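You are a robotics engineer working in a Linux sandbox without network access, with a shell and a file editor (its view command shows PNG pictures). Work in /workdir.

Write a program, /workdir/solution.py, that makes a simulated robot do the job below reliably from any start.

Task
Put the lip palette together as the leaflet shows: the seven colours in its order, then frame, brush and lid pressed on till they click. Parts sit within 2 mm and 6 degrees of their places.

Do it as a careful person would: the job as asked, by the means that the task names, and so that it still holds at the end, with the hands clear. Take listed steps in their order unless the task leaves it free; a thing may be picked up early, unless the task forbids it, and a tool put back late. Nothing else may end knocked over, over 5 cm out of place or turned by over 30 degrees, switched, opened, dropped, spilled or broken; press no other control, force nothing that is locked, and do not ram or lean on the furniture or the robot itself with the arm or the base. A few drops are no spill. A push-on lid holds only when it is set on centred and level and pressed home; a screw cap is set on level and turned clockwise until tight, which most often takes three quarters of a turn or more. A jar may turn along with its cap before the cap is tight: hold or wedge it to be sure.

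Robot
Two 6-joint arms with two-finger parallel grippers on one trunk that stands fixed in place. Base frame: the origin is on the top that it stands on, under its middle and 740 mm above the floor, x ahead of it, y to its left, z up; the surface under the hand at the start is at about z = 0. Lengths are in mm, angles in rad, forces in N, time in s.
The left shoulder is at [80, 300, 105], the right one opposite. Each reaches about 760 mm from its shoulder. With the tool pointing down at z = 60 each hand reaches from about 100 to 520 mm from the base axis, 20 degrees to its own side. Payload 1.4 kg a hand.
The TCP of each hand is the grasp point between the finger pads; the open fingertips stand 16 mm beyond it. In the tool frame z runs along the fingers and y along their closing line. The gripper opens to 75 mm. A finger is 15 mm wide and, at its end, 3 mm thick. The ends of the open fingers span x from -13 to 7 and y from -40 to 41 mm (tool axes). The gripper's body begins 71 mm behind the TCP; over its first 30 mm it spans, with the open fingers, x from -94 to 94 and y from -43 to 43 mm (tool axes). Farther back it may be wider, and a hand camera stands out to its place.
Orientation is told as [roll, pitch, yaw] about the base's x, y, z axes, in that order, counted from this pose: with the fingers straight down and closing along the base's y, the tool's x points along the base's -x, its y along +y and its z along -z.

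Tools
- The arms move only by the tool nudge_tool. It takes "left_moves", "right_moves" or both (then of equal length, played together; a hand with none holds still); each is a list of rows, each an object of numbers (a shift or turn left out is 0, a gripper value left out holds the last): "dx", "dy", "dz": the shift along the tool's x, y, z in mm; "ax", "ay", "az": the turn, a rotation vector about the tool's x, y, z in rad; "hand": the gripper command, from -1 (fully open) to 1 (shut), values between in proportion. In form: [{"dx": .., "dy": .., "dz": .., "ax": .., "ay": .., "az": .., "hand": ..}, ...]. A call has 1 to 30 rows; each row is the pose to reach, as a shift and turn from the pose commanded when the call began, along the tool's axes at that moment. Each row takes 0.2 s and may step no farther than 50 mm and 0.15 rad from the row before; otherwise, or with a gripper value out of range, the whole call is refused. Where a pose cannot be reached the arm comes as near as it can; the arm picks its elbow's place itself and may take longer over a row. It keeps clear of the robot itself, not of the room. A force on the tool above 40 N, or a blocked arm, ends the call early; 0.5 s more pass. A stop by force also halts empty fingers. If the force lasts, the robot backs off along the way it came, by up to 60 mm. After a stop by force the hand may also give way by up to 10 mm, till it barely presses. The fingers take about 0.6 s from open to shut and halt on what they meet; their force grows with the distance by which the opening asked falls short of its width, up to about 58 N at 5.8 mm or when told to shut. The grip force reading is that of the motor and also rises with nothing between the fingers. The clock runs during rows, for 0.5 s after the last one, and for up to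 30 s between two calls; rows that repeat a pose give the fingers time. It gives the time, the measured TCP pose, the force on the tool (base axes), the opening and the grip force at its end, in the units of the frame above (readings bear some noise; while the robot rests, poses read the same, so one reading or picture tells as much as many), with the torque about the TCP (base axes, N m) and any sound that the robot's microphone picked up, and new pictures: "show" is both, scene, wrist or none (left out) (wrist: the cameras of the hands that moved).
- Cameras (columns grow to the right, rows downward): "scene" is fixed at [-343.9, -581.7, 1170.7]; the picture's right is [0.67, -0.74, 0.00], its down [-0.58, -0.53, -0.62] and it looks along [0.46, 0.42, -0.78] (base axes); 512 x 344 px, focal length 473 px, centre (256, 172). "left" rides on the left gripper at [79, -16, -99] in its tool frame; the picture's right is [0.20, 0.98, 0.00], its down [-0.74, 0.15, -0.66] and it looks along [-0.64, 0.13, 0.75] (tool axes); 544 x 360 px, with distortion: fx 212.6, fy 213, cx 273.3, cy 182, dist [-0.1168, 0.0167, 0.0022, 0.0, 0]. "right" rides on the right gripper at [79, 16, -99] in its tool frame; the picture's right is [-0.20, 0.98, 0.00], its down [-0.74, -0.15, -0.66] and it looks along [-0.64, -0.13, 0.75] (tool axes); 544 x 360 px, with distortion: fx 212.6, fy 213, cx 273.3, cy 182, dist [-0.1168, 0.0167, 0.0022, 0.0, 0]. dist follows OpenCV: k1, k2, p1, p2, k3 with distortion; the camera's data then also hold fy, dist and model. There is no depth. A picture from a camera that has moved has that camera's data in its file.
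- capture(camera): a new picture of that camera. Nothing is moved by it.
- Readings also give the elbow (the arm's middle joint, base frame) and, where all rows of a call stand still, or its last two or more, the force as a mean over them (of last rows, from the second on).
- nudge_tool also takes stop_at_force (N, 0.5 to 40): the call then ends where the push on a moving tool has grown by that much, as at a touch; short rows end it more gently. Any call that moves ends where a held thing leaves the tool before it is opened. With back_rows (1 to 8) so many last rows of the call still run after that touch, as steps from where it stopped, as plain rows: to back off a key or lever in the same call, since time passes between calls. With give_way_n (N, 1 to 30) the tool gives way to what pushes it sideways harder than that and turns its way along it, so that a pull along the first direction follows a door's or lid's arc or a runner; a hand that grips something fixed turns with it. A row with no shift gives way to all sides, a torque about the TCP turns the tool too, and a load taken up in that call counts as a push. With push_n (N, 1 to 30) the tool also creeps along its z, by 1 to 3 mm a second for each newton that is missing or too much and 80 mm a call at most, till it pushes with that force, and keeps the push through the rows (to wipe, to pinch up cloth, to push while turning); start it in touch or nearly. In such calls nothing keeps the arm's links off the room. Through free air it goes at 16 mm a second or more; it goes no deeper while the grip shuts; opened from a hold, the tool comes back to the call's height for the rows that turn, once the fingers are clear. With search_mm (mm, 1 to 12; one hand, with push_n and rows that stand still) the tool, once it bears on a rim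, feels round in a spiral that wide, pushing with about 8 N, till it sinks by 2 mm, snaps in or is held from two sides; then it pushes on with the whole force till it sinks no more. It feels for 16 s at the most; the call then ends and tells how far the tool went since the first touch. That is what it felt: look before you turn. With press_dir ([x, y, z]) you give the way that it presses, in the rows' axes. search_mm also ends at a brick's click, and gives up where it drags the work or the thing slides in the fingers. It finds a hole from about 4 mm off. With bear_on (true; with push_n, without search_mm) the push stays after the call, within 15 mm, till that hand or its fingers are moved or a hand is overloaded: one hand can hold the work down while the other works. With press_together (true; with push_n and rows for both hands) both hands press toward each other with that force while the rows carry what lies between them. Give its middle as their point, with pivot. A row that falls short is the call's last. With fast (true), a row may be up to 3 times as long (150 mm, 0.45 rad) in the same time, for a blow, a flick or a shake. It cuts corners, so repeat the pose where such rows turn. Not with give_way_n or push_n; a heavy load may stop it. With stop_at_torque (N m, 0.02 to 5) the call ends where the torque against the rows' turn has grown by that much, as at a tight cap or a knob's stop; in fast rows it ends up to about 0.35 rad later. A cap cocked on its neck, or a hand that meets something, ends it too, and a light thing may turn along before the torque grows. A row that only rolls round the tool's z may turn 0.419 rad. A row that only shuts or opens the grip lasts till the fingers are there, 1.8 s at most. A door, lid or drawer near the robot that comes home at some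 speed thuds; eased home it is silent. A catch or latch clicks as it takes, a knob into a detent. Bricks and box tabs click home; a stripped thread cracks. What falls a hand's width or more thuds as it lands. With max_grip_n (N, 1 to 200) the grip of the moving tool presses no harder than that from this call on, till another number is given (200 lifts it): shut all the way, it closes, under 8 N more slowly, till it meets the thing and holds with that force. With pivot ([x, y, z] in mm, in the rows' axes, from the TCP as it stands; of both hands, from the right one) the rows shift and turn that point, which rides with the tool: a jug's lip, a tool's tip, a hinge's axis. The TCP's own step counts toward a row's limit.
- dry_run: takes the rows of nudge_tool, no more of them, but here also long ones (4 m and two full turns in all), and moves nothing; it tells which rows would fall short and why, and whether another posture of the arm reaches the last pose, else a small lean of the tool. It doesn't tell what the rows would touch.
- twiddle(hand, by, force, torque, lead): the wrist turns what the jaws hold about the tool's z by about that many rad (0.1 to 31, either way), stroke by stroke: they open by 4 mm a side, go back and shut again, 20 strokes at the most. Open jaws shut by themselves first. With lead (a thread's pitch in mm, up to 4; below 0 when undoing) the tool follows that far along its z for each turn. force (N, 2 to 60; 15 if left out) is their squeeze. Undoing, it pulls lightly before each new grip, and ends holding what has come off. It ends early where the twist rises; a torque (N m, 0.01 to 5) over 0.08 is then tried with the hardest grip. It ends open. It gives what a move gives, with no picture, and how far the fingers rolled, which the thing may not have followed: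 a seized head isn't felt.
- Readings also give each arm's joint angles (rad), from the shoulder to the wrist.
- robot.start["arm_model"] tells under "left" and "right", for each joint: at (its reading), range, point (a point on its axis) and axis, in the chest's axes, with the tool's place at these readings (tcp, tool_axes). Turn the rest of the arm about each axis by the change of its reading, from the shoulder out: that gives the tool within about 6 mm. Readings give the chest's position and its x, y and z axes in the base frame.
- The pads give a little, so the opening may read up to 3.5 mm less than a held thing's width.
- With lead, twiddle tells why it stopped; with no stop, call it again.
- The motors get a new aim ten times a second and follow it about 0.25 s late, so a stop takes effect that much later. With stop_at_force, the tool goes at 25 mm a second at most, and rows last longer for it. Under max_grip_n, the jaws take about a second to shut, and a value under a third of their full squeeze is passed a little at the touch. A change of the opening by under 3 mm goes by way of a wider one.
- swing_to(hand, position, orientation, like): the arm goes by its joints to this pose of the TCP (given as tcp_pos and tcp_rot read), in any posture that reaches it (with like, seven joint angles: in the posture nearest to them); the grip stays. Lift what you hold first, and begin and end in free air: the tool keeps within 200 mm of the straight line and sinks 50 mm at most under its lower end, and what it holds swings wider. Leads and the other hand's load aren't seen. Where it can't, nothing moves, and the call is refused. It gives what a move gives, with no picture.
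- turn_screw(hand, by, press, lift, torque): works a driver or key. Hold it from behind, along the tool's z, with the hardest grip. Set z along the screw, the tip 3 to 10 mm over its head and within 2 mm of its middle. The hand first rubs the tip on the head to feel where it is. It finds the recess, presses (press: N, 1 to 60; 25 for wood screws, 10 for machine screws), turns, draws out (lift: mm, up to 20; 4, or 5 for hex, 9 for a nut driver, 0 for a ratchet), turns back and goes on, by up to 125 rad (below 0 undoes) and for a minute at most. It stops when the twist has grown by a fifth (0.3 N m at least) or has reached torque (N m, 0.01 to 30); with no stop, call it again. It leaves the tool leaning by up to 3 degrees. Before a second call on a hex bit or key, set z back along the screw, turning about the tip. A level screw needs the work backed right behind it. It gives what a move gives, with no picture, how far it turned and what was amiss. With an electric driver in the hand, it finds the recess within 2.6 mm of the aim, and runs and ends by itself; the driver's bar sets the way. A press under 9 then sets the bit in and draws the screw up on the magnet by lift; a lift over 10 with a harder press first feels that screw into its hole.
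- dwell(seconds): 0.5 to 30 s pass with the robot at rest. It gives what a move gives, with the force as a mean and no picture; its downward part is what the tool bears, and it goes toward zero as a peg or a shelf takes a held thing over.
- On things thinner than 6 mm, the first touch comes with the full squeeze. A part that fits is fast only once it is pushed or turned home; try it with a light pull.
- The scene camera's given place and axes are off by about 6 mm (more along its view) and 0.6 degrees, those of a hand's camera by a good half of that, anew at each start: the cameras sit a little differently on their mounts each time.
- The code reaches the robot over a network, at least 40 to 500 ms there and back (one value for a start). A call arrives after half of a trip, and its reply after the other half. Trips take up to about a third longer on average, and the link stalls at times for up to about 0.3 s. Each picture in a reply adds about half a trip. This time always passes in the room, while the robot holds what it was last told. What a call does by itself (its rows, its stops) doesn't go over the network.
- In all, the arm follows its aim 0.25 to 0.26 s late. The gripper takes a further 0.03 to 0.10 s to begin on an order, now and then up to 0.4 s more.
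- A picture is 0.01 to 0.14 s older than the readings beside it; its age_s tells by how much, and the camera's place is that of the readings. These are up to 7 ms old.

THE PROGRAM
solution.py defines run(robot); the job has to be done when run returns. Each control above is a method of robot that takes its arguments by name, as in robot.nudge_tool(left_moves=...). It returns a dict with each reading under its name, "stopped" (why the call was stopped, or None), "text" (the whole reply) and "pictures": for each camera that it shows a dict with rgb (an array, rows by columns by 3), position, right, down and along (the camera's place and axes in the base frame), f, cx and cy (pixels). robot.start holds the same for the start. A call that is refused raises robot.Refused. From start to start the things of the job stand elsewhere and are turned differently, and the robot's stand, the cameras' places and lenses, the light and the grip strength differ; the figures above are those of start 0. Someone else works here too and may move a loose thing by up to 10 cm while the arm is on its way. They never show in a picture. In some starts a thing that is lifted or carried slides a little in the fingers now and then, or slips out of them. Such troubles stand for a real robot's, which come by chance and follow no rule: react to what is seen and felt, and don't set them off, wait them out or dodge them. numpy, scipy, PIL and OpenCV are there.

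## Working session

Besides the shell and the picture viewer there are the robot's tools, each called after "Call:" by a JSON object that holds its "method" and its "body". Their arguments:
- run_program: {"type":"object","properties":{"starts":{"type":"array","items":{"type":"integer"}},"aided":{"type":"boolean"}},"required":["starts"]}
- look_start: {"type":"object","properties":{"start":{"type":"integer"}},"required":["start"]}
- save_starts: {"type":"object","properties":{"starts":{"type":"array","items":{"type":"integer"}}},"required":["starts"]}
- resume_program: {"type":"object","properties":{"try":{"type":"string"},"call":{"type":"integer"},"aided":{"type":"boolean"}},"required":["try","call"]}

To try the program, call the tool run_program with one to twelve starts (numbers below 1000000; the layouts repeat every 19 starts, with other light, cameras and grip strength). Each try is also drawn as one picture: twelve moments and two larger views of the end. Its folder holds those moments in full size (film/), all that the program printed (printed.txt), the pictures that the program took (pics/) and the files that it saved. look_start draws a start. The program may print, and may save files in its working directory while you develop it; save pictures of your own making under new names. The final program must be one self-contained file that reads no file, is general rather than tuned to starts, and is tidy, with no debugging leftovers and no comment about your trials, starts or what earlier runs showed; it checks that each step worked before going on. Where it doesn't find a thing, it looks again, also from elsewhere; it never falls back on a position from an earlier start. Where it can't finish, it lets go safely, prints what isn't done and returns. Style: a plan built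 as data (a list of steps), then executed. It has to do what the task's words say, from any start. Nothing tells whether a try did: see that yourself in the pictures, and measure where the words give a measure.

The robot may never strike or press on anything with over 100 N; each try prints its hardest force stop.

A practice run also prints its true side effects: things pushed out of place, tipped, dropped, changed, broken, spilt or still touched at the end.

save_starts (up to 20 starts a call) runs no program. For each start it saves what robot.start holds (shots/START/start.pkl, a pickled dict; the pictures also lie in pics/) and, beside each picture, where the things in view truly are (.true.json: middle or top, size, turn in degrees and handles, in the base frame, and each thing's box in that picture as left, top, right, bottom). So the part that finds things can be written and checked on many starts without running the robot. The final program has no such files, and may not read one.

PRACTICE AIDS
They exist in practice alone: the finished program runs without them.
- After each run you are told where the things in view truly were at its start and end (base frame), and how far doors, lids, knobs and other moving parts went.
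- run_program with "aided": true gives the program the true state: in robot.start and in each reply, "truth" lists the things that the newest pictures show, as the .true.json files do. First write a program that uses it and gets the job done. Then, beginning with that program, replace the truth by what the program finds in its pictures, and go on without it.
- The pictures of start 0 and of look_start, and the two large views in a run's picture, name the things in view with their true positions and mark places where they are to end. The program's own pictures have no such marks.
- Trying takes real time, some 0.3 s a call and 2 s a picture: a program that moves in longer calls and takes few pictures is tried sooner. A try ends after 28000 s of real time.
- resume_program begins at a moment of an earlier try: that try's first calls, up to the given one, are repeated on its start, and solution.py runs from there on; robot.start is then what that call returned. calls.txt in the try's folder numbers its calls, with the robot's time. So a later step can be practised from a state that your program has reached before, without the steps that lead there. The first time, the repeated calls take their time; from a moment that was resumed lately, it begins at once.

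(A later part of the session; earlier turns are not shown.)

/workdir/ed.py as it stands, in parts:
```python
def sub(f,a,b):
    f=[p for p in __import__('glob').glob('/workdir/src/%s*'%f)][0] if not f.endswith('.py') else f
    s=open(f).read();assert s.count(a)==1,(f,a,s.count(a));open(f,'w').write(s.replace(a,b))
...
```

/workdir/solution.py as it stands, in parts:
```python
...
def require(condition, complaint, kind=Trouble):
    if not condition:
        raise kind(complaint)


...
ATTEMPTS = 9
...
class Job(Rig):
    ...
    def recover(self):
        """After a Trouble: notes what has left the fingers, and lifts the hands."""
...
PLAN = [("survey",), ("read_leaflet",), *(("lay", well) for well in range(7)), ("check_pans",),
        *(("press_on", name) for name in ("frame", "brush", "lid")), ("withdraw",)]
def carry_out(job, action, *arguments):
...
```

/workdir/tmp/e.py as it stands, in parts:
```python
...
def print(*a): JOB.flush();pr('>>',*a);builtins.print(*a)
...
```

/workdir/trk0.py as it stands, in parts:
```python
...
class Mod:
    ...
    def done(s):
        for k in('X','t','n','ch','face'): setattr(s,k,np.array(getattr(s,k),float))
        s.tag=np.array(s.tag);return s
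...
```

```bash
cd /workdir; md5sum solution.py tmp/sol_v2.py; wc -l src/*; cat src/70_job.py; cat build.sh
```

```text
998f303cb73a04ba218eb171c6561fbc  solution.py
998f303cb73a04ba218eb171c6561fbc  tmp/sol_v2.py
  104 src/00_head.py
  231 src/10_shapes.py
  258 src/20_view.py
   87 src/25_search.py
   96 src/30_arm.py
  144 src/40_world.py
  164 src/50_plan.py
  226 src/55_eyes.py
  168 src/60_rig.py
  460 src/70_job.py
 1938 total
# ---------------------------------------------------------------- the job

# Places of the left tool (x, y, z, yaw, pitch) from which its camera takes in its half of the table.
TOUR = [(330, 280, 140, 0, 0), (330, 90, 130, -0.2, -0.25), (260, -10, 130, -1.4, 0), (260, 150, 140, -1.57, 0),
        (260, 330, 140, -1.4, 0), (260, 470, 140, 1.4, 0), PARK]
SECOND_TOUR = [(250, 180, 135, -0.5, 0), (190, 100, 130, -1.9, 0), (340, 130, 125, -1.2, 0), (240, 300, 135, 0, 0),
               (330, 400, 130, 0.5, 0), (200, 380, 130, 1.7, 0), (200, 230, 130, -1.8, 0), (300, 540, 125, 1.1, 0),
               (150, 560, 130, 1.7, 0)]
COVER_SEATS = {"frame": flat(0, 0, 5)[None], "brush": either_way(0, -17.5, 24), "lid": either_way(0, 0, 15)}
# Where to try a part, in the case's axes, till it goes in.
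TRIES = [(0, 0), (0, -2), (0, 2), (2.5, 0), (-2.5, 0)]
PRESSES = {"frame": 16, "brush": 9, "lid": 20}
ASIDES = np.array(list(product((0, -40, 40), (-67, 67))))
ATTEMPTS = 9
EMPTY_WIDTH = 3.0


def pan_seats(well):
    return either_way(well_x(well), WELL_Y, 5)


class Job(Rig):
    """The steps of the job. Each may be called again after a Trouble, and goes on from what it finds."""

    def __init__(self, robot):
        super().__init__(robot)
        self.things, self.case = self.world.things, self.world.things["case"]
        self.views, self.order, self.last_seen = [], None, {}
        self.filled, self.clicked, self.pans_checked = set(), set(), False

    def note(self, arm, reply):
        """Also listens for the click of a part over its seat, and for the pop of a catch that lets go."""
        super().note(arm, reply)
        thing = self.held(arm)
        for sound in re.findall("snap|click|pop", reply.get("heard") or ""):
            if sound == "pop":
                self.clicked.discard("brush" if "brush" in self.clicked else "frame")
            elif thing and self.off_seat(thing) < 8:
                self.clicked.add(thing.name)

    def off_seat(self, thing):
        """How far a cover part is from its seat, seen from above."""
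        if thing.name not in COVER_SEATS or self.case.pose is None:
            return np.inf
        seat = self.world.where(self.case) @ COVER_SEATS[thing.name][0]
        return np.linalg.norm((self.world.where(thing) - seat)[:2, 3])

    # ------------------------------------------------------------ looking

    def tour(self, places):
        return [(arm, mirrored(arm, *place)) for arm in self.arms for place in places
                if arm.side > 0 or place[1] < 450]

    def vantages(self, point):
        """Tool poses from which a hand camera has that point of the table in full view."""
        arms = sorted(self.arms, key=lambda arm: np.linalg.norm(point[:2] - arm.points[0, :2]))
        for arm, swing in product(arms, (0, 1.1, -1.1)):
            away = point[:2] - arm.points[0, :2]
            yaw = np.arctan2(away[1], away[0]) + swing
            away = away - 25 * np.array([np.cos(yaw), np.sin(yaw)])
            if np.linalg.norm(away) < 560:
                spot = arm.points[0, :2] + unit(away) * np.clip(np.linalg.norm(away), 170, 350)
                yield arm, tool_pose(*spot, 120, yaw)

    def landmarks(self, view, *but):
        """Follows the things that lie about, which keeps the arm's errors known."""
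        self.eyes.follow(view, [thing for thing in self.world.known()
                                if thing not in but and thing.parent is None])

    def glance(self, arm, target):
        """A picture from that tool pose, or None if the arm cannot get there."""
        try:
            view = self.travel(arm, target, True)
        except Unreachable:
            return None
        self.landmarks(view)
        return view

    def forget(self, thing):
        self.last_seen[thing] = self.world.where(thing)[:3, 3]
        thing.pose = thing.parent = None
        thing.failed_grips.clear()

    def seek(self, thing):
        """Looks for a thing whose place is not known: round its last place, then all over."""
        near = self.last_seen.get(thing)
        rounds = [(self.vantages(near), near)] if near is not None else []
        for places, centre in rounds + [(self.tour(SECOND_TOUR) + self.tour(TOUR), None)]:
            views = []
            for place in places:
                if thing.pose is not None:
                    return
                if view := self.glance(*place):
                    self.eyes.discover([view], [thing], centre, plainly=True)
                    views.append(view)
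            self.eyes.discover(views, [thing], centre)
        require(thing.pose is not None, f"the {thing.name} is nowhere to be seen")

    def sight(self, view, thing, *but):
        """Makes sure of a lying thing's place in a picture. Gives how far it has been moved."""
        before = self.world.where(thing)
        self.landmarks(view, thing, *but)
        if not self.eyes.confirm(view, thing):
            self.forget(thing)
            raise Trouble(f"the {thing.name} is not where it was")
        ends = [apply(frame, foot_points(thing.shape)[[0, -1]]) for frame in (before, self.world.where(thing))]
        return np.linalg.norm(ends[0] - ends[1], axis=1).max()

    # ------------------------------------------------------------ handling

    def holds(self, thing, spare=3):
        """Whether the fingers round a thing are as far apart as it is wide."""
        width = 2 * thing.shape.half[np.abs(thing.pose[1, :2]).argmax()]
        return -spare / 1.5 < thing.parent.width + 1 - width < spare

    def check_hold(self, view, thing):
        require(view.width > EMPTY_WIDTH, f"the {thing.name} has left the fingers")
        self.eyes.follow_held(view, thing)

    def pick(self, thing, arm, grip):
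        def above(height):
            return backed(self.world.where(thing) @ grip.tool, height)

        arm.opening = 75
        thing.failed_grips.append((arm, grip.tool))
        moved = self.sight(self.travel(arm, above(45), True), thing) > 20
        if not moved:
            arm.opening = grip.opening
            view = self.move(arm, above(min(thing.shape.height - TIP_HEIGHTS[thing.name][0] + 7, 18)), True)
            moved = self.sight(view, thing) > 12
        if moved:
            thing.failed_grips.clear()
            raise Trouble(f"the {thing.name} has been moved")
        unloaded = arm.force[2]
        self.move(arm, above(0), stride=4)
        require(self.tool(arm)[2, 3] < above(3.5)[2, 3], f"the fingers did not get down round the {thing.name}")
        self.grip(arm, 0, max_grip_n=25 if thing.name in COLOURS else 40)
        self.world.gripped(thing, arm)
        if not self.holds(thing, 9):
            self.world.hand_over(thing, None, (3, 3, 0, 0, 0, 0.1))
            raise Trouble(f"the fingers did not take the {thing.name}")
        thing.failed_grips.clear()
        self.lift(thing, unloaded)

    def lift(self, thing, unloaded):
        """Lifts a gripped part. One that brings the case up with it has clicked already, and is set back."""
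        arm = thing.parent
        start, on_seat = self.tool(arm), self.off_seat(thing) < 12
        view = self.move(arm, carried(start), True)
        self.check_hold(view, thing)
        self.landmarks(view)
        if on_seat and self.case not in view.seen and unloaded - arm.force[2] > 2.5:
            self.clicked.add(thing.name)
            self.move(arm, start, stride=3)
            raise Trouble(f"the {thing.name} is fast already")

    def let_go(self, arm):
        """Opens the fingers, lifts them clear, and gives the picture from there."""
        self.grip(arm, min(arm.width + 13, 75))
        return self.move(arm, raised(self.tool(arm), 28), True)

    def set_down(self, thing, spot):
        arm = thing.parent
        view = self.travel(arm, raised(spot @ inverse(thing.pose), 24), True)
        self.landmarks(view)
        self.check_hold(view, thing)
        self.move(arm, raised(spot @ inverse(thing.pose), -5), stride=3)
        self.world.hand_over(thing, None, (1.5, 1.5, 3, 0.1, 0.1, 0.04))
        self.world.rest(thing, spot[2, 3], 0.5)
        self.sight(self.let_go(arm), thing)

    def choose_take(self, thing, goals):
        start = self.world.where(thing)
        for spare, take in product((8, 0), takes(self.world, thing, goals)):
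            places = [start] if take.goal is None else [start, take.goal]
            if all(self.allows(take.arm, place @ take.grip.tool, spare) for place in places):
                return take
        self.forget(thing)
        raise Trouble(f"no hand can take the {thing.name}")

    def choose_goal(self, thing, goals, ignore=(), extra_costs=0):
        """The index of the best goal to which the arm can bring the thing that it holds, or None."""
        arm, tools = thing.parent, goals @ inverse(thing.pose)
        opening = min(arm.width + FINGER_ROOMS[0], 75)
        costs = tool_costs(self.world, arm, tools, opening, (thing, *ignore), 0.01) + extra_costs
        for index in np.argsort(costs)[:min((costs < np.inf).sum(), 40)]:
            if self.way(arm, raised(tools[index], 24)) and self.allows(arm, tools[index], 0):
                return index
        return None

    def fetch(self, thing, seats):
        """Gets the thing into a hand that can bring it to one of its seats, and gives that seat."""
        for _ in range(4):
            self.seek(self.case)
            fit_to_seat = True
            if thing.parent is None:
                self.seek(thing)
                take = self.choose_take(thing, self.world.where(self.case) @ seats)
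                fit_to_seat = take.goal is not None and self.eyes.lies_level(thing)
                self.pick(thing, take.arm, take.grip)
            fit_to_seat &= self.holds(thing) and can_seat(thing, inverse(thing.pose))
            if fit_to_seat and self.world.doubt(thing) < 1.5:
                index = self.choose_goal(thing, self.world.where(self.case) @ seats, [self.case])
                if index is not None:
                    return seats[index]
            self.put_aside(thing, seats)
        raise Trouble(f"the {thing.name} cannot be brought to the case")

    def put_aside(self, thing, seats=None):
        """Sets a held thing down on a free spot nearby; given its seats, on one that is handy for them."""
        spots = free_spots(self.world, thing)
        costs = np.linalg.norm(spots[:, :2, 3] - self.world.where(thing)[:2, 3], axis=1) / 300
        if seats is not None:
            costs += onward_costs(self.world, thing, spots, self.world.where(self.case) @ seats)
        index = self.choose_goal(thing, spots, (), costs)
        require(index is not None, f"there is no place to put the {thing.name} down")
        self.set_down(thing, spots[index])

    def over(self, thing, seat, height, x=0.0, y=0.0):
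        """The tool pose that holds the thing so far over its seat, shifted along the case's axes."""
        return self.world.where(self.case) @ flat(x, y, height) @ seat @ inverse(thing.pose)

    def over_seat(self, thing, seat):
        """How high the thing is over its seat."""
        return self.world.where(thing)[2, 3] - (self.world.where(self.case) @ seat)[2, 3]

    def aim(self, view, thing):
        """Takes in a picture of the case from the hand that holds the thing."""
        self.check_hold(view, thing)
        require(self.holds(thing), f"the {thing.name} sits badly in the fingers")
        require(self.sight(view, self.case) < 15, "the case has been moved")

    # ------------------------------------------------------------ steps

    def survey(self):
        """Finds all the things."""
        if not self.views:
            self.views = [self.eyes.take(arm, self.robot.start["pictures"][arm.name]) for arm in self.arms]
        self.views += filter(None, starmap(self.glance, self.tour(TOUR)))
        names = ("case", "frame", "leaflet", "brush", "lid", *COLOURS)
        self.eyes.discover(self.views, [self.things[name] for name in TRAYS + names])
        self.eyes.sort_pans(self.views)
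        for arm in self.arms:
            self.world.moved(arm, arm.joints)
        for name in names:
            self.seek(self.things[name])

    def read_leaflet(self):
        """Reads the order of the colours."""
        leaflet = self.things["leaflet"]
        drawing = apply(self.world.where(leaflet), (150, 30, 0))
        places = [(arm, tool_pose(*(drawing[:2] - (back, aside)), 115, np.arctan2(aside, back + 80), -0.25))
                  for (back, aside), arm in product(((190, 0), (220, 90), (220, -90), (250, 0)),
                                                    self.arms[::1 if drawing[1] > 0 else -1])]
        for view in chain(self.views, (self.glance(*place) for place in places)):
            if view is not None:
                self.order = read_order(view, self.world.expect(view, self.world.place(leaflet))[0] @ PAGE)
            if self.order:
                return
        self.forget(leaflet)
        self.seek(leaflet)
        raise Trouble("the leaflet is not legible")

    def lay(self, well):
        """Lays into a well the pan that the leaflet shows there."""
        pan, views = self.things[self.order[well]], []
        if well not in self.filled:
            arm = self.lower_into_well(pan, pan_seats(well))
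            self.forget(pan)
            self.fill(self.filled | {well})
            views.append(self.let_go(arm))
        self.check_wells({well}, views)

    def lower_into_well(self, pan, seats):
        """Lowers a pan till its height tells that it is in, and gives the arm that holds it."""
        seat = self.fetch(pan, seats)
        arm = pan.parent
        self.aim(self.travel(arm, self.over(pan, seat, 24), True), pan)
        for x, y in TRIES[:1] + TRIES:
            self.aim(self.move(arm, self.over(pan, seat, 9, x, y), True), pan)
            self.move(arm, self.over(pan, seat, -2.5, x, y), stride=3)
            if not -1.3 < self.over_seat(pan, seat) < 0.8:
                self.move(arm, self.over(pan, seat, -7, x, y), stride=3)
            if -3 < self.over_seat(pan, seat) < 2 and self.holds(pan):
                return arm
        self.put_aside(pan, seats)
        raise Trouble(f"the {pan.name} pan does not go into its well")

    def fill(self, wells):
        """From now on the pans in these wells count as part of the case."""
        self.filled, self.case.shape = wells, case_shape({well: self.order[well] for well in wells})

    def check_wells(self, wells, views=()):
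        """Makes sure that each of these wells shows its colour; one that does not counts as empty."""
        self.seek(self.case)
        middle = apply(self.world.where(self.case), (well_x(np.mean(list(wells))), WELL_Y, 0))
        for view in chain(views, islice(filter(None, starmap(self.glance, self.vantages(middle))), 3)):
            if self.case not in view.seen:
                self.sight(view, self.case)
            case = self.world.expect(view, self.world.place(self.case))[0]
            wells = {well for well in wells if not shows_pan(view, case @ pan_seats(well)[0], self.order[well])}
            if not wells:
                return
        self.fill(self.filled - wells)
        raise Trouble(f"the {self.order[min(wells)]} pan does not sit in its well")

    def check_pans(self):
        """Looks the row of pans over before it is covered."""
        for well in sorted(set(range(7)) - self.filled):
            self.lay(well)
        self.check_wells(self.filled)
        self.pans_checked = True

    def ready_for(self, thing):
        """Whether what a cover part is to shut in is known to sit right."""
        return {"frame": self.pans_checked, "lid": "brush" in self.clicked}.get(thing.name, True)

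    def go_back(self, thing):
        """Gets a cover part out of the way, and does the step before its own once more."""
        seats = COVER_SEATS[thing.name]
        self.seek(self.case)
        self.seek(thing)
        if thing.parent is None and not self.eyes.lies_level(thing):
            take = self.choose_take(thing, self.world.where(self.case) @ seats)
            self.pick(thing, take.arm, take.grip)
        if thing.parent is not None:
            self.put_aside(thing, seats)
        carry_out(self, *PLAN[PLAN.index(("press_on", thing.name)) - 1])
        require(self.ready_for(thing), f"the case is not ready for the {thing.name}")

    def press_on(self, name):
        """Sets the frame, the brush or the lid on the case; from its click on it counts as part of it."""
        thing = self.things[name]
        if name not in self.clicked:
            if not self.ready_for(thing):
                self.go_back(thing)
            self.press_home(thing)
        arm, self.case.shape = thing.parent, framed_case_shape(dict(enumerate(self.order)))
        self.world.loosen(self.case, (1.5, 1.5, 0, 0, 0, 0.01))
        if arm is not None:
            self.forget(thing)
            self.move(arm, self.tool(arm))
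            self.let_go(arm)
        require(name in self.clicked, f"the {name} has come loose again")

    def press_home(self, thing):
        """Takes aim from either side of the case in turn, and tries round that aim till the part clicks."""
        seats = COVER_SEATS[thing.name]
        seat, aside = self.fetch(thing, seats), (0, 0)
        for _ in range(2):
            heights = (26, 10)
            if thing.name != "brush":
                aside, heights = self.choose_aside(thing, seat, aside), (33, 28)
            self.aim(self.travel(thing.parent, self.over(thing, seat, heights[0], *aside), True), thing)
            self.aim(self.move(thing.parent, self.over(thing, seat, heights[1], *aside), True), thing)
            if any(self.press(thing, seat, heights[1], x, y) for x, y in TRIES):
                return
        self.pans_checked = False
        self.put_aside(thing, seats)
        raise Trouble(f"the {thing.name} does not click home")

    def press(self, thing, seat, height, x, y):
        """Tries the part at that shift from its seat, and tells whether it has clicked."""
        arm = thing.parent
        self.check_hold(self.move(arm, self.over(thing, seat, height, x, y), True), thing)
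        require(self.ready_for(thing), f"a catch has let go under the {thing.name}")
        seated = self.over(thing, seat, 0, x, y)
        (self.tamp if thing.name == "brush" else self.bear_down)(thing, seated)
        if thing.name not in self.clicked:
            self.move(arm, raised(seated, height))
        return thing.name in self.clicked

    def bear_down(self, thing, touching):
        """Presses harder and harder from that tool pose on, till the part clicks or should have."""
        arm = thing.parent
        unloaded = arm.force[2]
        for depth in (2, 7, 13, 19, 25, 32, 40, 48, 56):
            if thing.name in self.clicked or depth > 13 and arm.force[2] - unloaded > PRESSES[thing.name]:
                return
            self.move(arm, raised(touching, -depth), stride=3)

    def tamp(self, brush, seated):
        """Lets the brush settle in its clips, presses it with shut fingertips, and retakes it if loose.

        Pressed in the grip it could click in with one end high, and the lid would lever it out.
        """
        arm = brush.parent
        for height, opening in ((3.7, 22), (14, 0)):
            self.move(arm, raised(seated, height), stride=3)
            self.grip(arm, opening)
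        self.bear_down(brush, raised(seated, 7))
        for height, opening in ((14, 22), (0, 0)) if brush.name not in self.clicked else ():
            self.move(arm, raised(seated, height), stride=3)
            self.grip(arm, opening)

    def choose_aside(self, thing, seat, last):
        """Where beside its seat to hold a part that would hide the case; rather not on the last side."""
        goals = np.array([self.world.where(self.case) @ flat(x, y, 20) @ seat for x, y in ASIDES])
        crowded = clearances(self.world, goals, foot_points(thing.shape), (thing, self.case)) < 4
        costs = 10 * crowded + np.abs(ASIDES[:, 0]) / 10 + 8 * (ASIDES[:, 1] == last[1])
        index = self.choose_goal(thing, goals, [self.case], costs)
        require(index is not None, f"there is no room beside the case for the {thing.name}")
        return ASIDES[index]

    def withdraw(self):
        """Takes the hands clear."""
        for arm in self.arms:
            arm.opening = 75
            if not arm.parked:
                self.park(arm)

    def recover(self):
        """After a Trouble: notes what has left the fingers, and lifts the hands."""
        for arm in (arm for arm in self.arms if not arm.parked):
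            with suppress(Trouble):
                if self.held(arm) is not None:
                    self.grip(arm, 0)
            thing = self.held(arm)
            if thing is not None and (arm.width <= EMPTY_WIDTH or thing.name in self.clicked):
                self.forget(thing)
                self.pans_checked = False
            with suppress(Trouble):
                if self.held(arm) is None and arm.width < 70:
                    self.grip(arm, max(arm.opening, min(arm.width + 14, 75)))
                if self.tool(arm)[2, 3] < 60:
                    self.play(arm, self.line(arm, backed(raised(self.tool(arm), 10), 25), 8))

    def give_up(self):
        for arm in self.arms:
            with suppress(Trouble):
                if self.held(arm) is not None:
                    self.put_aside(self.held(arm))
        with suppress(Trouble):
            self.withdraw()


PLAN = [("survey",), ("read_leaflet",), *(("lay", well) for well in range(7)), ("check_pans",),
        *(("press_on", name) for name in ("frame", "brush", "lid")), ("withdraw",)]


def carry_out(job, action, *arguments):
    for _ in range(ATTEMPTS):
        try:
            getattr(job, action)(*arguments)
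            return True
        except Trouble as trouble:
            print(f"{action}: {trouble}")
            job.recover()
    return False


def run(robot):
    job = Job(robot)
    for index, step in enumerate(PLAN):
        if not carry_out(job, *step):
            job.give_up()
            print("Not done:", ", ".join(" ".join(map(str, step)) for step in PLAN[index:]))
            return
    loose = " and ".join(sorted(set(COVER_SEATS) - job.clicked))
    print(f"Not done: a catch has let go, likely of the {loose}" if loose else "The palette is put together.")
#!/bin/bash
cd /workdir; python3 - "$@" <<'P'
import glob,sys
s='\n\n'.join(open(f).read() for f in sorted(glob.glob('src/*.py')))
open('core.py','w').write(s)
if len(sys.argv)>1: s+='\n\n'+open(sys.argv[1]).read()
open('solution.py','w').write(s)
P
```

```bash
cd /workdir; grep -n -A3 "^class Trouble\|^class Unreachable" src/*.py; ls -d */ | head -20; for f in $(grep -rl "nowhere to be seen" --include=printed.txt . 2>/dev/null | head -40); do echo "$f $(grep -c 'nowhere to be seen' $f) $(grep -c 'palette is put together' $f)"; done; cat ed.py
```

```text
src/60_rig.py:8:class Trouble(Exception):
src/60_rig.py-9-    """Something did not go as planned; the step has to look and plan again."""
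src/60_rig.py-10-
src/60_rig.py-11-
src/60_rig.py:12:class Unreachable(Trouble):
src/60_rig.py-13-    """The arm has no way to a pose, and has not moved."""
src/60_rig.py-14-
src/60_rig.py-15-
pics/
runs/
shots/
src/
start0/
tmp/
./runs/063_start156/printed.txt 45 0
def sub(f,a,b):
    f=[p for p in __import__('glob').glob('/workdir/src/%s*'%f)][0] if not f.endswith('.py') else f
    s=open(f).read();assert s.count(a)==1,(f,a,s.count(a));open(f,'w').write(s.replace(a,b))
def between(f,a,b,new):
    f=[p for p in __import__('glob').glob('/workdir/src/%s*'%f)][0] if not f.endswith('.py') else f
    s=open(f).read();assert s.count(a)==1,(f,a,s.count(a));i=s.index(a);j=s.index(b,i+1) if b else len(s);open(f,'w').write(s[:i]+new+s[j:])
```

```bash
cd /workdir; python3 - <<'P'
from ed import sub
sub('60','''class Unreachable(Trouble):''','''class Lost(Trouble):
    """A search of the whole table has not found a thing."""


class Unreachable(Trouble):''')
sub('70','''        require(thing.pose is not None, f"the {thing.name} is nowhere to be seen")''','''        if thing.pose is None:
            raise Lost(f"the {thing.name} is nowhere to be seen")''')
sub('70','''        carry_out(self, *PLAN[PLAN.index(("press_on", thing.name)) - 1])
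''','''        action, *arguments = PLAN[PLAN.index(("press_on", thing.name)) - 1]
        getattr(self, action)(*arguments)
''')
sub('70','''ATTEMPTS = 9
''','''ATTEMPTS, SEARCHES = 9, 2
''')
sub('70','''    for _ in range(ATTEMPTS):
        try:''','''    """Does a step, anew after each Trouble, and tells whether it is done."""
    searches = 0
    for _ in range(ATTEMPTS):
        try:''')
sub('70','''            job.recover()
    return False''','''            job.recover()
            searches += isinstance(trouble, Lost)
        if searches == SEARCHES:
            break
    return False''')
P
./build.sh; python3 tmp/unused.py; python3 -c "import solution"; cp solution.py tmp/sol_v3.py; md5sum solution.py
```

```text
unused: ['_', 'run', 'total']
  unused in sketch_scores total
  unused in sort_pans total
1968 lines; >120: [] >110: 18
['# What changes across an edge, going outward, in the channels (light, red, blue) of a View.', "# Corners of the finger on the camera's side and of the other: tool x, out from the pad, tool z.", '# Glare adds white light to a colour; the more of it a reading needs, the less likely that reading is.', "# An arm's errors: base shift and tilt, joint offsets, joint gains, passing joint play, camera mount.", "# How high over a part's foot the fingertips may end, how far off its middle they may take it, and", '# how much wider than the part they open. The first of each is best; the others serve where room is short.', '# How far a held thing may creep between two pictures, and how far it may slide.', '# A fading shake of the joints, in senses that hardly move the tool, lets them settle despite friction.', '# Places of the left tool (x, y, z, yaw, pitch) from which its camera takes in its half of the table.', "# Where to try a part, in the case's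 axes, till it goes in."]
88f9d9ea9e2fe931aeddaba79aaad027  solution.py
```

Call:
{"method": "run_program", "body": {"starts": [160,161,162,163]}}

```text
start 160: the program ran to its end; ended at 594 s after 192 calls; force stops 0; side effects: none; picture: runs/064_start160/film.png
truly, at the start (base frame, mm): palette case middle [173.0, -1.0, 5.0], turned -137.0 degrees; beige colour pan middle [331.0, -118.0, 7.0], turned 58.0 degrees; gold colour pan middle [432.0, 171.0, 12.0], turned -169.0 degrees; orange colour pan middle [320.0, 214.0, 12.0], turned 37.0 degrees; pink colour pan middle [369.0, -47.0, 7.0], turned -114.0 degrees; red colour pan middle [171.0, 141.0, 7.0], turned 24.0 degrees; purple colour pan middle [365.0, 389.0, 7.0], turned -88.0 degrees; brown colour pan middle [163.0, 206.0, 7.0], turned -112.0 degrees; palette frame middle [272.0, -288.0, 15.0], turned -89.0 degrees; lip brush middle [435.0, -285.0, 19.0], turned -89.0 degrees; clear palette lid middle [362.0, -286.0, 13.0], turned -89.0 degrees; refill tray middle [354.0, 252.0, 5.0], turned -88.0 degrees; cover tray middle [348.0, -286.0, 10.0], turned -89.0 degrees; palette leaflet middle [597.0, -29.0, 133.0], turned -89.0 degrees
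truly, at the end (base frame, mm): palette case middle [173.0, -1.0, 5.0], turned -137.0 degrees; beige colour pan middle [236.0, 50.0, 12.0], turned 43.0 degrees; gold colour pan middle [216.0, 32.0, 12.0], turned 43.0 degrees; orange colour pan middle [197.0, 13.0, 12.0], turned -137.0 degrees; pink colour pan middle [177.0, -5.0, 12.0], turned -137.0 degrees; red colour pan middle [157.0, -24.0, 12.0], turned 43.0 degrees; purple colour pan middle [137.0, -43.0, 12.0], turned -137.0 degrees; brown colour pan middle [118.0, -61.0, 12.0], turned -137.0 degrees; palette frame middle [173.0, -1.0, 15.0], turned -137.0 degrees; lip brush middle [161.0, 12.0, 24.0], turned -137.0 degrees; clear palette lid middle [173.0, -1.0, 24.0], turned -137.0 degrees; cover tray middle [348.0, -286.0, 10.0], turned -89.0 degrees; refill tray middle [354.0, 252.0, 5.0], turned -88.0 degrees
The palette is put together.

start 161: the program ran to its end; ended at 757 s after 208 calls; force stops 0; side effects: none; picture: runs/064_start161/film.png
truly, at the start (base frame, mm): palette case middle [177.0, 8.0, 5.0], turned -20.0 degrees; beige colour pan middle [150.0, 195.0, 7.0], turned 159.0 degrees; gold colour pan middle [273.0, 274.0, 12.0], turned -54.0 degrees; orange colour pan middle [385.0, 188.0, 12.0], turned -63.0 degrees; pink colour pan middle [372.0, 272.0, 12.0], turned -95.0 degrees; red colour pan middle [201.0, 361.0, 12.0], turned -136.0 degrees; purple colour pan middle [135.0, 460.0, 7.0], turned -76.0 degrees; brown colour pan middle [237.0, 129.0, 7.0], turned 147.0 degrees; palette frame middle [228.0, -218.0, 15.0], turned -96.0 degrees; lip brush middle [391.0, -234.0, 19.0], turned -96.0 degrees; clear palette lid middle [318.0, -227.0,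 13.0], turned -96.0 degrees; refill tray middle [295.0, 285.0, 5.0], turned -90.0 degrees; cover tray middle [304.0, -225.0, 10.0], turned -96.0 degrees; palette leaflet middle [560.0, -27.0, 133.0], turned -93.0 degrees
truly, at the end (base frame, mm): palette case middle [177.0, 8.0, 5.0], turned -20.0 degrees; beige colour pan middle [103.0, 41.0, 12.0], turned 160.0 degrees; gold colour pan middle [128.0, 32.0, 12.0], turned -20.0 degrees; orange colour pan middle [154.0, 23.0, 12.0], turned -20.0 degrees; pink colour pan middle [180.0, 13.0, 12.0], turned 160.0 degrees; red colour pan middle [204.0, 4.0, 12.0], turned 160.0 degrees; purple colour pan middle [230.0, -5.0, 12.0], turned 160.0 degrees; brown colour pan middle [256.0, -14.0, 12.0], turned 160.0 degrees; palette frame middle [177.0, 8.0, 15.0], turned -20.0 degrees; lip brush middle [171.0, -9.0, 24.0], turned 160.0 degrees; clear palette lid middle [177.0, 8.0, 24.0], turned 160.0 degrees; refill tray middle [295.0, 285.0, 5.0], turned -90.0 degrees; cover tray middle [304.0, -225.0, 10.0], turned -96.0 degrees
lay: the orange has been moved
press_on: the case is not where it was
press_on: the case is not where it was
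The palette is put together.

start 162: the program ran to its end; ended at 533 s after 168 calls; force stops 0; side effects: none; picture: runs/064_start162/film.png
truly, at the start (base frame, mm): palette case middle [186.0, 22.0, 5.0], turned -90.0 degrees; beige colour pan middle [392.0, 346.0, 12.0], turned 39.0 degrees; gold colour pan middle [398.0, 29.0, 7.0], turned 13.0 degrees; orange colour pan middle [268.0, 448.0, 7.0], turned 36.0 degrees; pink colour pan middle [277.0, -26.0, 7.0], turned 127.0 degrees; red colour pan middle [256.0, 108.0, 7.0], turned -139.0 degrees; purple colour pan middle [307.0, 39.0, 7.0], turned 171.0 degrees; brown colour pan middle [341.0, 243.0, 12.0], turned 87.0 degrees; palette frame middle [221.0, -255.0, 15.0], turned -97.0 degrees; lip brush middle [383.0, -275.0, 19.0], turned -97.0 degrees; clear palette lid middle [310.0, -266.0, 13.0], turned -97.0 degrees; refill tray middle [295.0, 285.0, 5.0], turned -90.0 degrees; cover tray middle [296.0, -264.0, 10.0], turned -97.0 degrees; palette leaflet middle [565.0, 63.0, 133.0], turned -92.0 degrees
truly, at the end (base frame, mm): palette case middle [185.0, 22.0, 5.0], turned -90.0 degrees; beige colour pan middle [191.0, 103.0, 12.0], turned -90.0 degrees; gold colour pan middle [191.0, 76.0, 12.0], turned -90.0 degrees; orange colour pan middle [191.0, 49.0, 12.0], turned -90.0 degrees; pink colour pan middle [191.0, 22.0, 12.0], turned 90.0 degrees; red colour pan middle [191.0, -5.0, 12.0], turned 90.0 degrees; purple colour pan middle [191.0, -32.0, 12.0], turned 90.0 degrees; brown colour pan middle [191.0, -59.0, 12.0], turned -90.0 degrees; palette frame middle [185.0, 22.0, 15.0], turned -90.0 degrees; lip brush middle [167.0, 22.0, 24.0], turned -90.0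 degrees; clear palette lid middle [185.0, 22.0, 24.0], turned -90.0 degrees; refill tray middle [295.0, 285.0, 5.0], turned -90.0 degrees; cover tray middle [296.0, -264.0, 10.0], turned -97.0 degrees
The palette is put together.

start 163: the program ran to its end; ended at 1304 s after 291 calls; force stops 0; side effects: none; picture: runs/064_start163/film.png
truly, at the start (base frame, mm): palette case middle [278.0, -66.0, 5.0], turned -112.0 degrees; beige colour pan middle [205.0, 188.0, 12.0], turned 0.0 degrees; gold colour pan middle [173.0, 127.0, 7.0], turned 173.0 degrees; orange colour pan middle [170.0, -144.0, 7.0], turned -109.0 degrees; pink colour pan middle [406.0, -133.0, 7.0], turned -69.0 degrees; red colour pan middle [180.0, 57.0, 7.0], turned 174.0 degrees; purple colour pan middle [385.0, 266.0, 12.0], turned 113.0 degrees; brown colour pan middle [257.0, 262.0, 12.0], turned -7.0 degrees; palette frame middle [231.0, -326.0, 15.0], turned -88.0 degrees; lip brush middle [394.0, -319.0, 19.0], turned -88.0 degrees; clear palette lid middle [320.0, -322.0, 13.0], turned -88.0 degrees; cover tray middle [306.0, -323.0, 10.0], turned -88.0 degrees; refill tray middle [295.0, 235.0, 5.0], turned -78.0 degrees; palette leaflet middle [550.0, -30.0, 133.0], turned -90.0 degrees
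truly, at the end (base frame, mm): palette case middle [277.0, -66.0, 5.0], turned -112.0 degrees; beige colour pan middle [313.0, 7.0, 12.0], turned -112.0 degrees; gold colour pan middle [303.0, -18.0, 12.0], turned 69.0 degrees; orange colour pan middle [293.0, -43.0, 12.0], turned -112.0 degrees; pink colour pan middle [282.0, -68.0, 12.0], turned -111.0 degrees; red colour pan middle [272.0, -93.0, 12.0], turned -112.0 degrees; purple colour pan middle [263.0, -118.0, 12.0], turned 68.0 degrees; brown colour pan middle [253.0, -143.0, 12.0], turned -112.0 degrees; palette frame middle [277.0, -66.0, 15.0], turned -112.0 degrees; lip brush middle [260.0, -59.0, 24.0], turned -112.0 degrees; clear palette lid middle [277.0, -66.0, 24.0], turned -111.0 degrees; cover tray middle [306.0, -323.0, 10.0], turned -88.0 degrees; refill tray middle [295.0, 235.0, 5.0], turned -78.0 degrees
lay: the beige is not where it was
lay: the beige is not where it was
lay: no hand can take the beige
lay: the beige is not where it was
The palette is put together.
```

Call:
{"method": "run_program", "body": {"starts": [164,165,166,167,168,169]}}

```text
start 164: the program ran to its end; ended at 747 s after 201 calls; force stops 0; side effects: none; picture: runs/065_start164/film.png
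truly, at the start (base frame, mm): palette case middle [331.0, -48.0, 5.0], turned 171.0 degrees; beige colour pan middle [427.0, 339.0, 12.0], turned 34.0 degrees; gold colour pan middle [371.0, 252.0, 12.0], turned 23.0 degrees; orange colour pan middle [134.0, 295.0, 7.0], turned 22.0 degrees; pink colour pan middle [146.0, 192.0, 7.0], turned -8.0 degrees; red colour pan middle [265.0, 283.0, 12.0], turned 168.0 degrees; purple colour pan middle [185.0, 63.0, 7.0], turned -64.0 degrees; brown colour pan middle [367.0, 301.0, 12.0], turned 9.0 degrees; palette frame middle [276.0, -280.0, 15.0], turned -91.0 degrees; lip brush middle [440.0, -282.0, 19.0], turned -91.0 degrees; clear palette lid middle [366.0, -281.0, 13.0], turned -91.0 degrees; refill tray middle [353.0, 260.0, 5.0], turned -94.0 degrees; cover tray middle [352.0, -281.0, 10.0], turned -91.0 degrees; palette leaflet middle [609.0, -40.0, 133.0], turned -88.0 degrees
truly, at the end (base frame, mm): palette case middle [331.0, -49.0, 5.0], turned 171.0 degrees; beige colour pan middle [410.0, -67.0, 12.0], turned 171.0 degrees; gold colour pan middle [384.0, -62.0, 12.0], turned -9.0 degrees; orange colour pan middle [357.0, -59.0, 12.0], turned -9.0 degrees; pink colour pan middle [331.0, -54.0, 12.0], turned -9.0 degrees; red colour pan middle [304.0, -50.0, 12.0], turned 171.0 degrees; purple colour pan middle [277.0, -46.0, 12.0], turned 171.0 degrees; brown colour pan middle [251.0, -42.0, 12.0], turned -9.0 degrees; palette frame middle [331.0, -49.0, 15.0], turned 171.0 degrees; lip brush middle [334.0, -31.0, 24.0], turned 171.0 degrees; clear palette lid middle [331.0, -49.0, 24.0], turned 171.0 degrees; cover tray middle [352.0, -281.0, 10.0], turned -91.0 degrees; refill tray middle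 [353.0, 260.0, 5.0], turned -94.0 degrees
lay: the gold has been moved
The palette is put together.

start 165: the program ran to its end; ended at 599 s after 180 calls; force stops 0; side effects: none; picture: runs/065_start165/film.png
truly, at the start (base frame, mm): palette case middle [224.0, -82.0, 5.0], turned -5.0 degrees; beige colour pan middle [428.0, 193.0, 12.0], turned 44.0 degrees; gold colour pan middle [253.0, 276.0, 7.0], turned -152.0 degrees; orange colour pan middle [189.0, 160.0, 7.0], turned 50.0 degrees; pink colour pan middle [286.0, 332.0, 7.0], turned -95.0 degrees; red colour pan middle [422.0, 133.0, 12.0], turned 78.0 degrees; purple colour pan middle [330.0, 217.0, 12.0], turned 95.0 degrees; brown colour pan middle [420.0, -226.0, 7.0], turned 5.0 degrees; palette frame middle [221.0, -196.0, 10.0], turned -163.0 degrees; lip brush middle [383.0, -406.0, 19.0], turned -84.0 degrees; clear palette lid middle [310.0, -413.0, 13.0], turned -84.0 degrees; cover tray middle [296.0, -415.0, 10.0], turned -84.0 degrees; refill tray middle [345.0, 135.0, 5.0], turned -90.0 degrees; palette leaflet middle [615.0, -129.0, 133.0], turned -90.0 degrees
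truly, at the end (base frame, mm): palette case middle [224.0, -82.0, 5.0], turned -5.0 degrees; beige colour pan middle [144.0, -70.0, 12.0], turned -5.0 degrees; gold colour pan middle [171.0, -72.0, 12.0], turned 175.0 degrees; orange colour pan middle [198.0, -74.0, 12.0], turned 175.0 degrees; pink colour pan middle [225.0, -77.0, 12.0], turned 175.0 degrees; red colour pan middle [252.0, -79.0, 12.0], turned -5.0 degrees; purple colour pan middle [279.0, -81.0, 12.0], turned 175.0 degrees; brown colour pan middle [306.0, -84.0, 12.0], turned -5.0 degrees; palette frame middle [224.0, -82.0, 15.0], turned -5.0 degrees; lip brush middle [223.0, -100.0, 24.0], turned -5.0 degrees; clear palette lid middle [224.0, -82.0, 24.0], turned -5.0 degrees; cover tray middle [296.0, -415.0, 10.0], turned -84.0 degrees
lay: the left arm did not get there: out of reach
The palette is put together.

start 166: the program ran to its end; ended at 582 s after 159 calls; force stops 0; side effects: none; picture: runs/065_start166/film.png
truly, at the start (base frame, mm): palette case middle [366.0, 33.0, 5.0], turned -14.0 degrees; beige colour pan middle [425.0, 378.0, 7.0], turned 114.0 degrees; gold colour pan middle [321.0, 218.0, 12.0], turned 94.0 degrees; orange colour pan middle [460.0, -115.0, 7.0], turned -168.0 degrees; pink colour pan middle [380.0, -59.0, 7.0], turned -61.0 degrees; red colour pan middle [231.0, 13.0, 7.0], turned 178.0 degrees; purple colour pan middle [179.0, 377.0, 7.0], turned 128.0 degrees; brown colour pan middle [227.0, -52.0, 7.0], turned -39.0 degrees; palette frame middle [277.0, -272.0, 15.0], turned -91.0 degrees; lip brush middle [440.0, -275.0, 19.0], turned -91.0 degrees; clear palette lid middle [367.0, -274.0, 13.0], turned -91.0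 degrees; cover tray middle [353.0, -273.0, 10.0], turned -91.0 degrees; refill tray middle [345.0, 235.0, 5.0], turned -90.0 degrees; palette leaflet middle [592.0, -64.0, 133.0], turned -90.0 degrees
truly, at the end (base frame, mm): palette case middle [366.0, 33.0, 5.0], turned -14.0 degrees; beige colour pan middle [290.0, 58.0, 12.0], turned -14.0 degrees; gold colour pan middle [316.0, 52.0, 12.0], turned -14.0 degrees; orange colour pan middle [342.0, 45.0, 12.0], turned 166.0 degrees; pink colour pan middle [368.0, 39.0, 12.0], turned 166.0 degrees; red colour pan middle [394.0, 32.0, 12.0], turned 166.0 degrees; purple colour pan middle [421.0, 26.0, 12.0], turned -14.0 degrees; brown colour pan middle [447.0, 19.0, 12.0], turned -14.0 degrees; palette frame middle [366.0, 33.0, 15.0], turned -14.0 degrees; lip brush middle [362.0, 15.0, 24.0], turned 166.0 degrees; clear palette lid middle [366.0, 33.0, 24.0], turned 166.0 degrees; cover tray middle [353.0, -273.0, 10.0], turned -91.0 degrees; refill tray middle [345.0, 235.0, 5.0], turned -90.0 degrees
The palette is put together.

start 167: the program ran to its end; ended at 646 s after 169 calls; force stops 0; side effects: none; picture: runs/065_start167/film.png
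truly, at the start (base frame, mm): palette case middle [283.0, 96.0, 5.0], turned -165.0 degrees; beige colour pan middle [135.0, 78.0, 7.0], turned 79.0 degrees; gold colour pan middle [257.0, 275.0, 12.0], turned 8.0 degrees; orange colour pan middle [347.0, 484.0, 7.0], turned -143.0 degrees; pink colour pan middle [241.0, -58.0, 7.0], turned 70.0 degrees; red colour pan middle [202.0, 282.0, 12.0], turned -34.0 degrees; purple colour pan middle [293.0, 348.0, 12.0], turned -7.0 degrees; brown colour pan middle [179.0, -59.0, 7.0], turned 177.0 degrees; palette frame middle [225.0, -243.0, 15.0], turned -91.0 degrees; lip brush middle [389.0, -245.0, 19.0], turned -91.0 degrees; clear palette lid middle [315.0, -244.0, 13.0], turned -91.0 degrees; refill tray middle [295.0, 285.0, 5.0], turned -90.0 degrees; cover tray middle [301.0, -244.0, 10.0], turned -91.0 degrees; palette leaflet middle [569.0, -64.0, 133.0], turned -89.0 degrees
truly, at the end (base frame, mm): palette case middle [283.0, 96.0, 5.0], turned -165.0 degrees; beige colour pan middle [363.0, 111.0, 12.0], turned -166.0 degrees; gold colour pan middle [337.0, 104.0, 12.0], turned 15.0 degrees; orange colour pan middle [310.0, 97.0, 12.0], turned -165.0 degrees; pink colour pan middle [284.0, 90.0, 12.0], turned -165.0 degrees; red colour pan middle [258.0, 84.0, 12.0], turned 15.0 degrees; purple colour pan middle [232.0, 77.0, 12.0], turned 15.0 degrees; brown colour pan middle [206.0, 70.0, 12.0], turned 15.0 degrees; palette frame middle [283.0, 96.0, 15.0], turned -166.0 degrees; lip brush middle [278.0, 113.0, 24.0], turned -166.0 degrees; clear palette lid middle [283.0, 96.0, 24.0], turned -166.0 degrees; refill tray middle [295.0, 285.0, 5.0], turned -90.0 degrees; cover tray middle [301.0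, -244.0, 10.0], turned -91.0 degrees
The palette is put together.

start 168: the program ran to its end; ended at 2226 s after 892 calls; force stops 0; side effects: none; picture: runs/065_start168/film.png
truly, at the start (base frame, mm): palette case middle [334.0, 188.0, 5.0], turned -66.0 degrees; beige colour pan middle [145.0, 349.0, 7.0], turned -47.0 degrees; gold colour pan middle [336.0, 399.0, 12.0], turned -9.0 degrees; orange colour pan middle [430.0, 465.0, 12.0], turned -72.0 degrees; pink colour pan middle [438.0, 126.0, 7.0], turned -169.0 degrees; red colour pan middle [232.0, 268.0, 7.0], turned 142.0 degrees; purple colour pan middle [405.0, 370.0, 12.0], turned 90.0 degrees; brown colour pan middle [90.0, 437.0, 7.0], turned -95.0 degrees; palette frame middle [135.0, 44.0, 10.0], turned 97.0 degrees; lip brush middle [442.0, -101.0, 19.0], turned -95.0 degrees; clear palette lid middle [369.0, -94.0, 13.0], turned -95.0 degrees; refill tray middle [345.0, 435.0, 5.0], turned -90.0 degrees; cover tray middle [355.0, -93.0, 10.0], turned -95.0 degrees; palette leaflet middle [618.0, 134.0, 133.0], turned -89.0 degrees
truly, at the end (base frame, mm): palette case middle [334.0, 188.0, 5.0], turned -66.0 degrees; beige colour pan middle [306.0, 265.0, 12.0], turned -66.0 degrees; gold colour pan middle [317.0, 240.0, 12.0], turned -66.0 degrees; orange colour pan middle [328.0, 216.0, 12.0], turned 114.0 degrees; pink colour pan middle [339.0, 191.0, 12.0], turned 114.0 degrees; red colour pan middle [350.0, 166.0, 12.0], turned 115.0 degrees; purple colour pan middle [361.0, 142.0, 12.0], turned -66.0 degrees; brown colour pan middle [372.0, 117.0, 12.0], turned 114.0 degrees; palette frame middle [179.0, 36.0, 10.0], turned -112.0 degrees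; lip brush middle [442.0, -101.0, 19.0], turned -95.0 degrees; clear palette lid middle [369.0, -94.0, 13.0], turned -95.0 degrees; refill tray middle [345.0, 435.0, 5.0], turned -90.0 degrees
lay: the pink has been moved
press_on: the left arm has no free way to [185.  44.  65.]
press_on: the frame cannot be brought to the case
press_on: the frame cannot be brought to the case
press_on: the frame cannot be brought to the case
press_on: the frame cannot be brought to the case
press_on: the frame cannot be brought to the case
press_on: the frame cannot be brought to the case
press_on: the frame cannot be brought to the case
press_on: the frame cannot be brought to the case
Not done: press_on frame, press_on brush, press_on lid, withdraw

start 169: the program ran to its end; ended at 612 s after 161 calls; force stops 0; side effects: none; picture: runs/065_start169/film.png
truly, at the start (base frame, mm): palette case middle [321.0, 279.0, 5.0], turned -88.0 degrees; beige colour pan middle [185.0, 381.0, 7.0], turned 147.0 degrees; gold colour pan middle [159.0, 486.0, 7.0], turned -129.0 degrees; orange colour pan middle [441.0, 480.0, 12.0], turned -145.0 degrees; pink colour pan middle [210.0, 185.0, 7.0], turned -114.0 degrees; red colour pan middle [457.0, 267.0, 7.0], turned -122.0 degrees; purple colour pan middle [364.0, 614.0, 12.0], turned 86.0 degrees; brown colour pan middle [462.0, 200.0, 7.0], turned -132.0 degrees; palette frame middle [144.0, 15.0, 10.0], turned -64.0 degrees; lip brush middle [453.0, 32.0, 19.0], turned -90.0 degrees; clear palette lid middle [379.0, 32.0, 13.0], turned -90.0 degrees; refill tray middle [352.0, 527.0, 5.0], turned -87.0 degrees; cover tray middle [365.0, 32.0, 10.0], turned -90.0 degrees
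truly, at the end (base frame, mm): beige colour pan middle [324.0, 360.0, 12.0], turned -88.0 degrees; gold colour pan middle [324.0, 333.0, 12.0], turned 92.0 degrees; orange colour pan middle [325.0, 306.0, 12.0], turned 92.0 degrees; pink colour pan middle [326.0, 279.0, 12.0], turned 92.0 degrees; red colour pan middle [327.0, 252.0, 12.0], turned 92.0 degrees; purple colour pan middle [327.0, 225.0, 12.0], turned -88.0 degrees; brown colour pan middle [328.0, 199.0, 12.0], turned 92.0 degrees; palette frame middle [320.0, 279.0, 15.0], turned -88.0 degrees; lip brush middle [302.0, 279.0, 24.0], turned 91.0 degrees; clear palette lid middle [320.0, 279.0, 24.0], turned 92.0 degrees; refill tray middle [352.0, 527.0, 5.0], turned -87.0 degrees
The palette is put together.
```

```bash
cd /workdir; md5sum solution.py tmp/sol_v3.py; grep -n "truth\|open(\|imwrite\|savez\|pickle" solution.py; ls runs/065_start168; for d in runs/064_* runs/065_*; do echo "$d: $(grep -oi 'thud\|pop\b\|click\|snap\|left the tool\|leaves the tool\|slip[a-z]*' $d/calls.txt | sort | uniq -c | tr '\n' ' ')"; done; sed -n '1,3p' runs/065_start168/calls.txt | cut -c1-250
timeout 20 python3 - <<'P'
import numpy as np
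R={160:((173,-1,-137),[(236,50),(216,32),(197,13),(177,-5),(157,-24),(137,-43),(118,-61),(173,-1),(161,12),(173,-1)]),
161:((177,8,-20),[(103,41),(128,32),(154,23),(180,13),(204,4),(230,-5),(256,-14),(177,8),(171,-9),(177,8)]),
162:((185,22,-90),[(191,103),(191,76),(191,49),(191,22),(191,-5),(191,-32),(191,-59),(185,22),(167,22),(185,22)]),
163:((277,-66,-112),[(313,7),(303,-18),(293,-43),(282,-68),(272,-93),(263,-118),(253,-143),(277,-66),(260,-59),(277,-66)]),
164:((331,-49,171),[(410,-67),(384,-62),(357,-59),(331,-54),(304,-50),(277,-46),(251,-42),(331,-49),(334,-31),(331,-49)]),
165:((224,-82,-5),[(144,-70),(171,-72),(198,-74),(225,-77),(252,-79),(279,-81),(306,-84),(224,-82),(223,-100),(224,-82)]),
166:((366,33,-14),[(290,58),(316,52),(342,45),(368,39),(394,32),(421,26),(447,19),(366,33),(362,15),(366,33)]),
167:((283,96,-165.5),[(363,111),(337,104),(310,97),(284,90),(258,84),(232,77),(206,70),(283,96),(278,113),(283,96)]),
169:((320,279,-88),[(324,360),(324,333),(325,306),(326,279),(327,252),(327,225),(328,199),(320,279),(302,279),(320,279)])}
want=np.array([(27*i-81,6) for i in range(7)]+[(0,0),(0,-17.5),(0,0)])
for k,((x,y,a),p) in R.items():
    a=np.radians(a);M=np.array([[np.cos(a),-np.sin(a)],[np.sin(a),np.cos(a)]])
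    print(k,np.linalg.norm((np.array(p)-(x,y))@M-want,axis=1).max().round(2))
P
```

```text
88f9d9ea9e2fe931aeddaba79aaad027  solution.py
88f9d9ea9e2fe931aeddaba79aaad027  tmp/sol_v3.py
calls.txt
film
film.png
pics
printed.txt
solution.py
runs/064_start160: 
runs/064_start161: 
runs/064_start162: 
runs/064_start163: 
runs/065_start164: 
runs/065_start165: 
runs/065_start166: 
runs/065_start167: 
runs/065_start168: 
runs/065_start169: 
1 1.0 s nudge_tool
2 2.0 s swing_to
3 8.4 s nudge_tool
160 0.99
161 1.14
162 0.5
163 0.89
164 1.5
165 1.21
166 1.22
167 0.67
169 1.11
```

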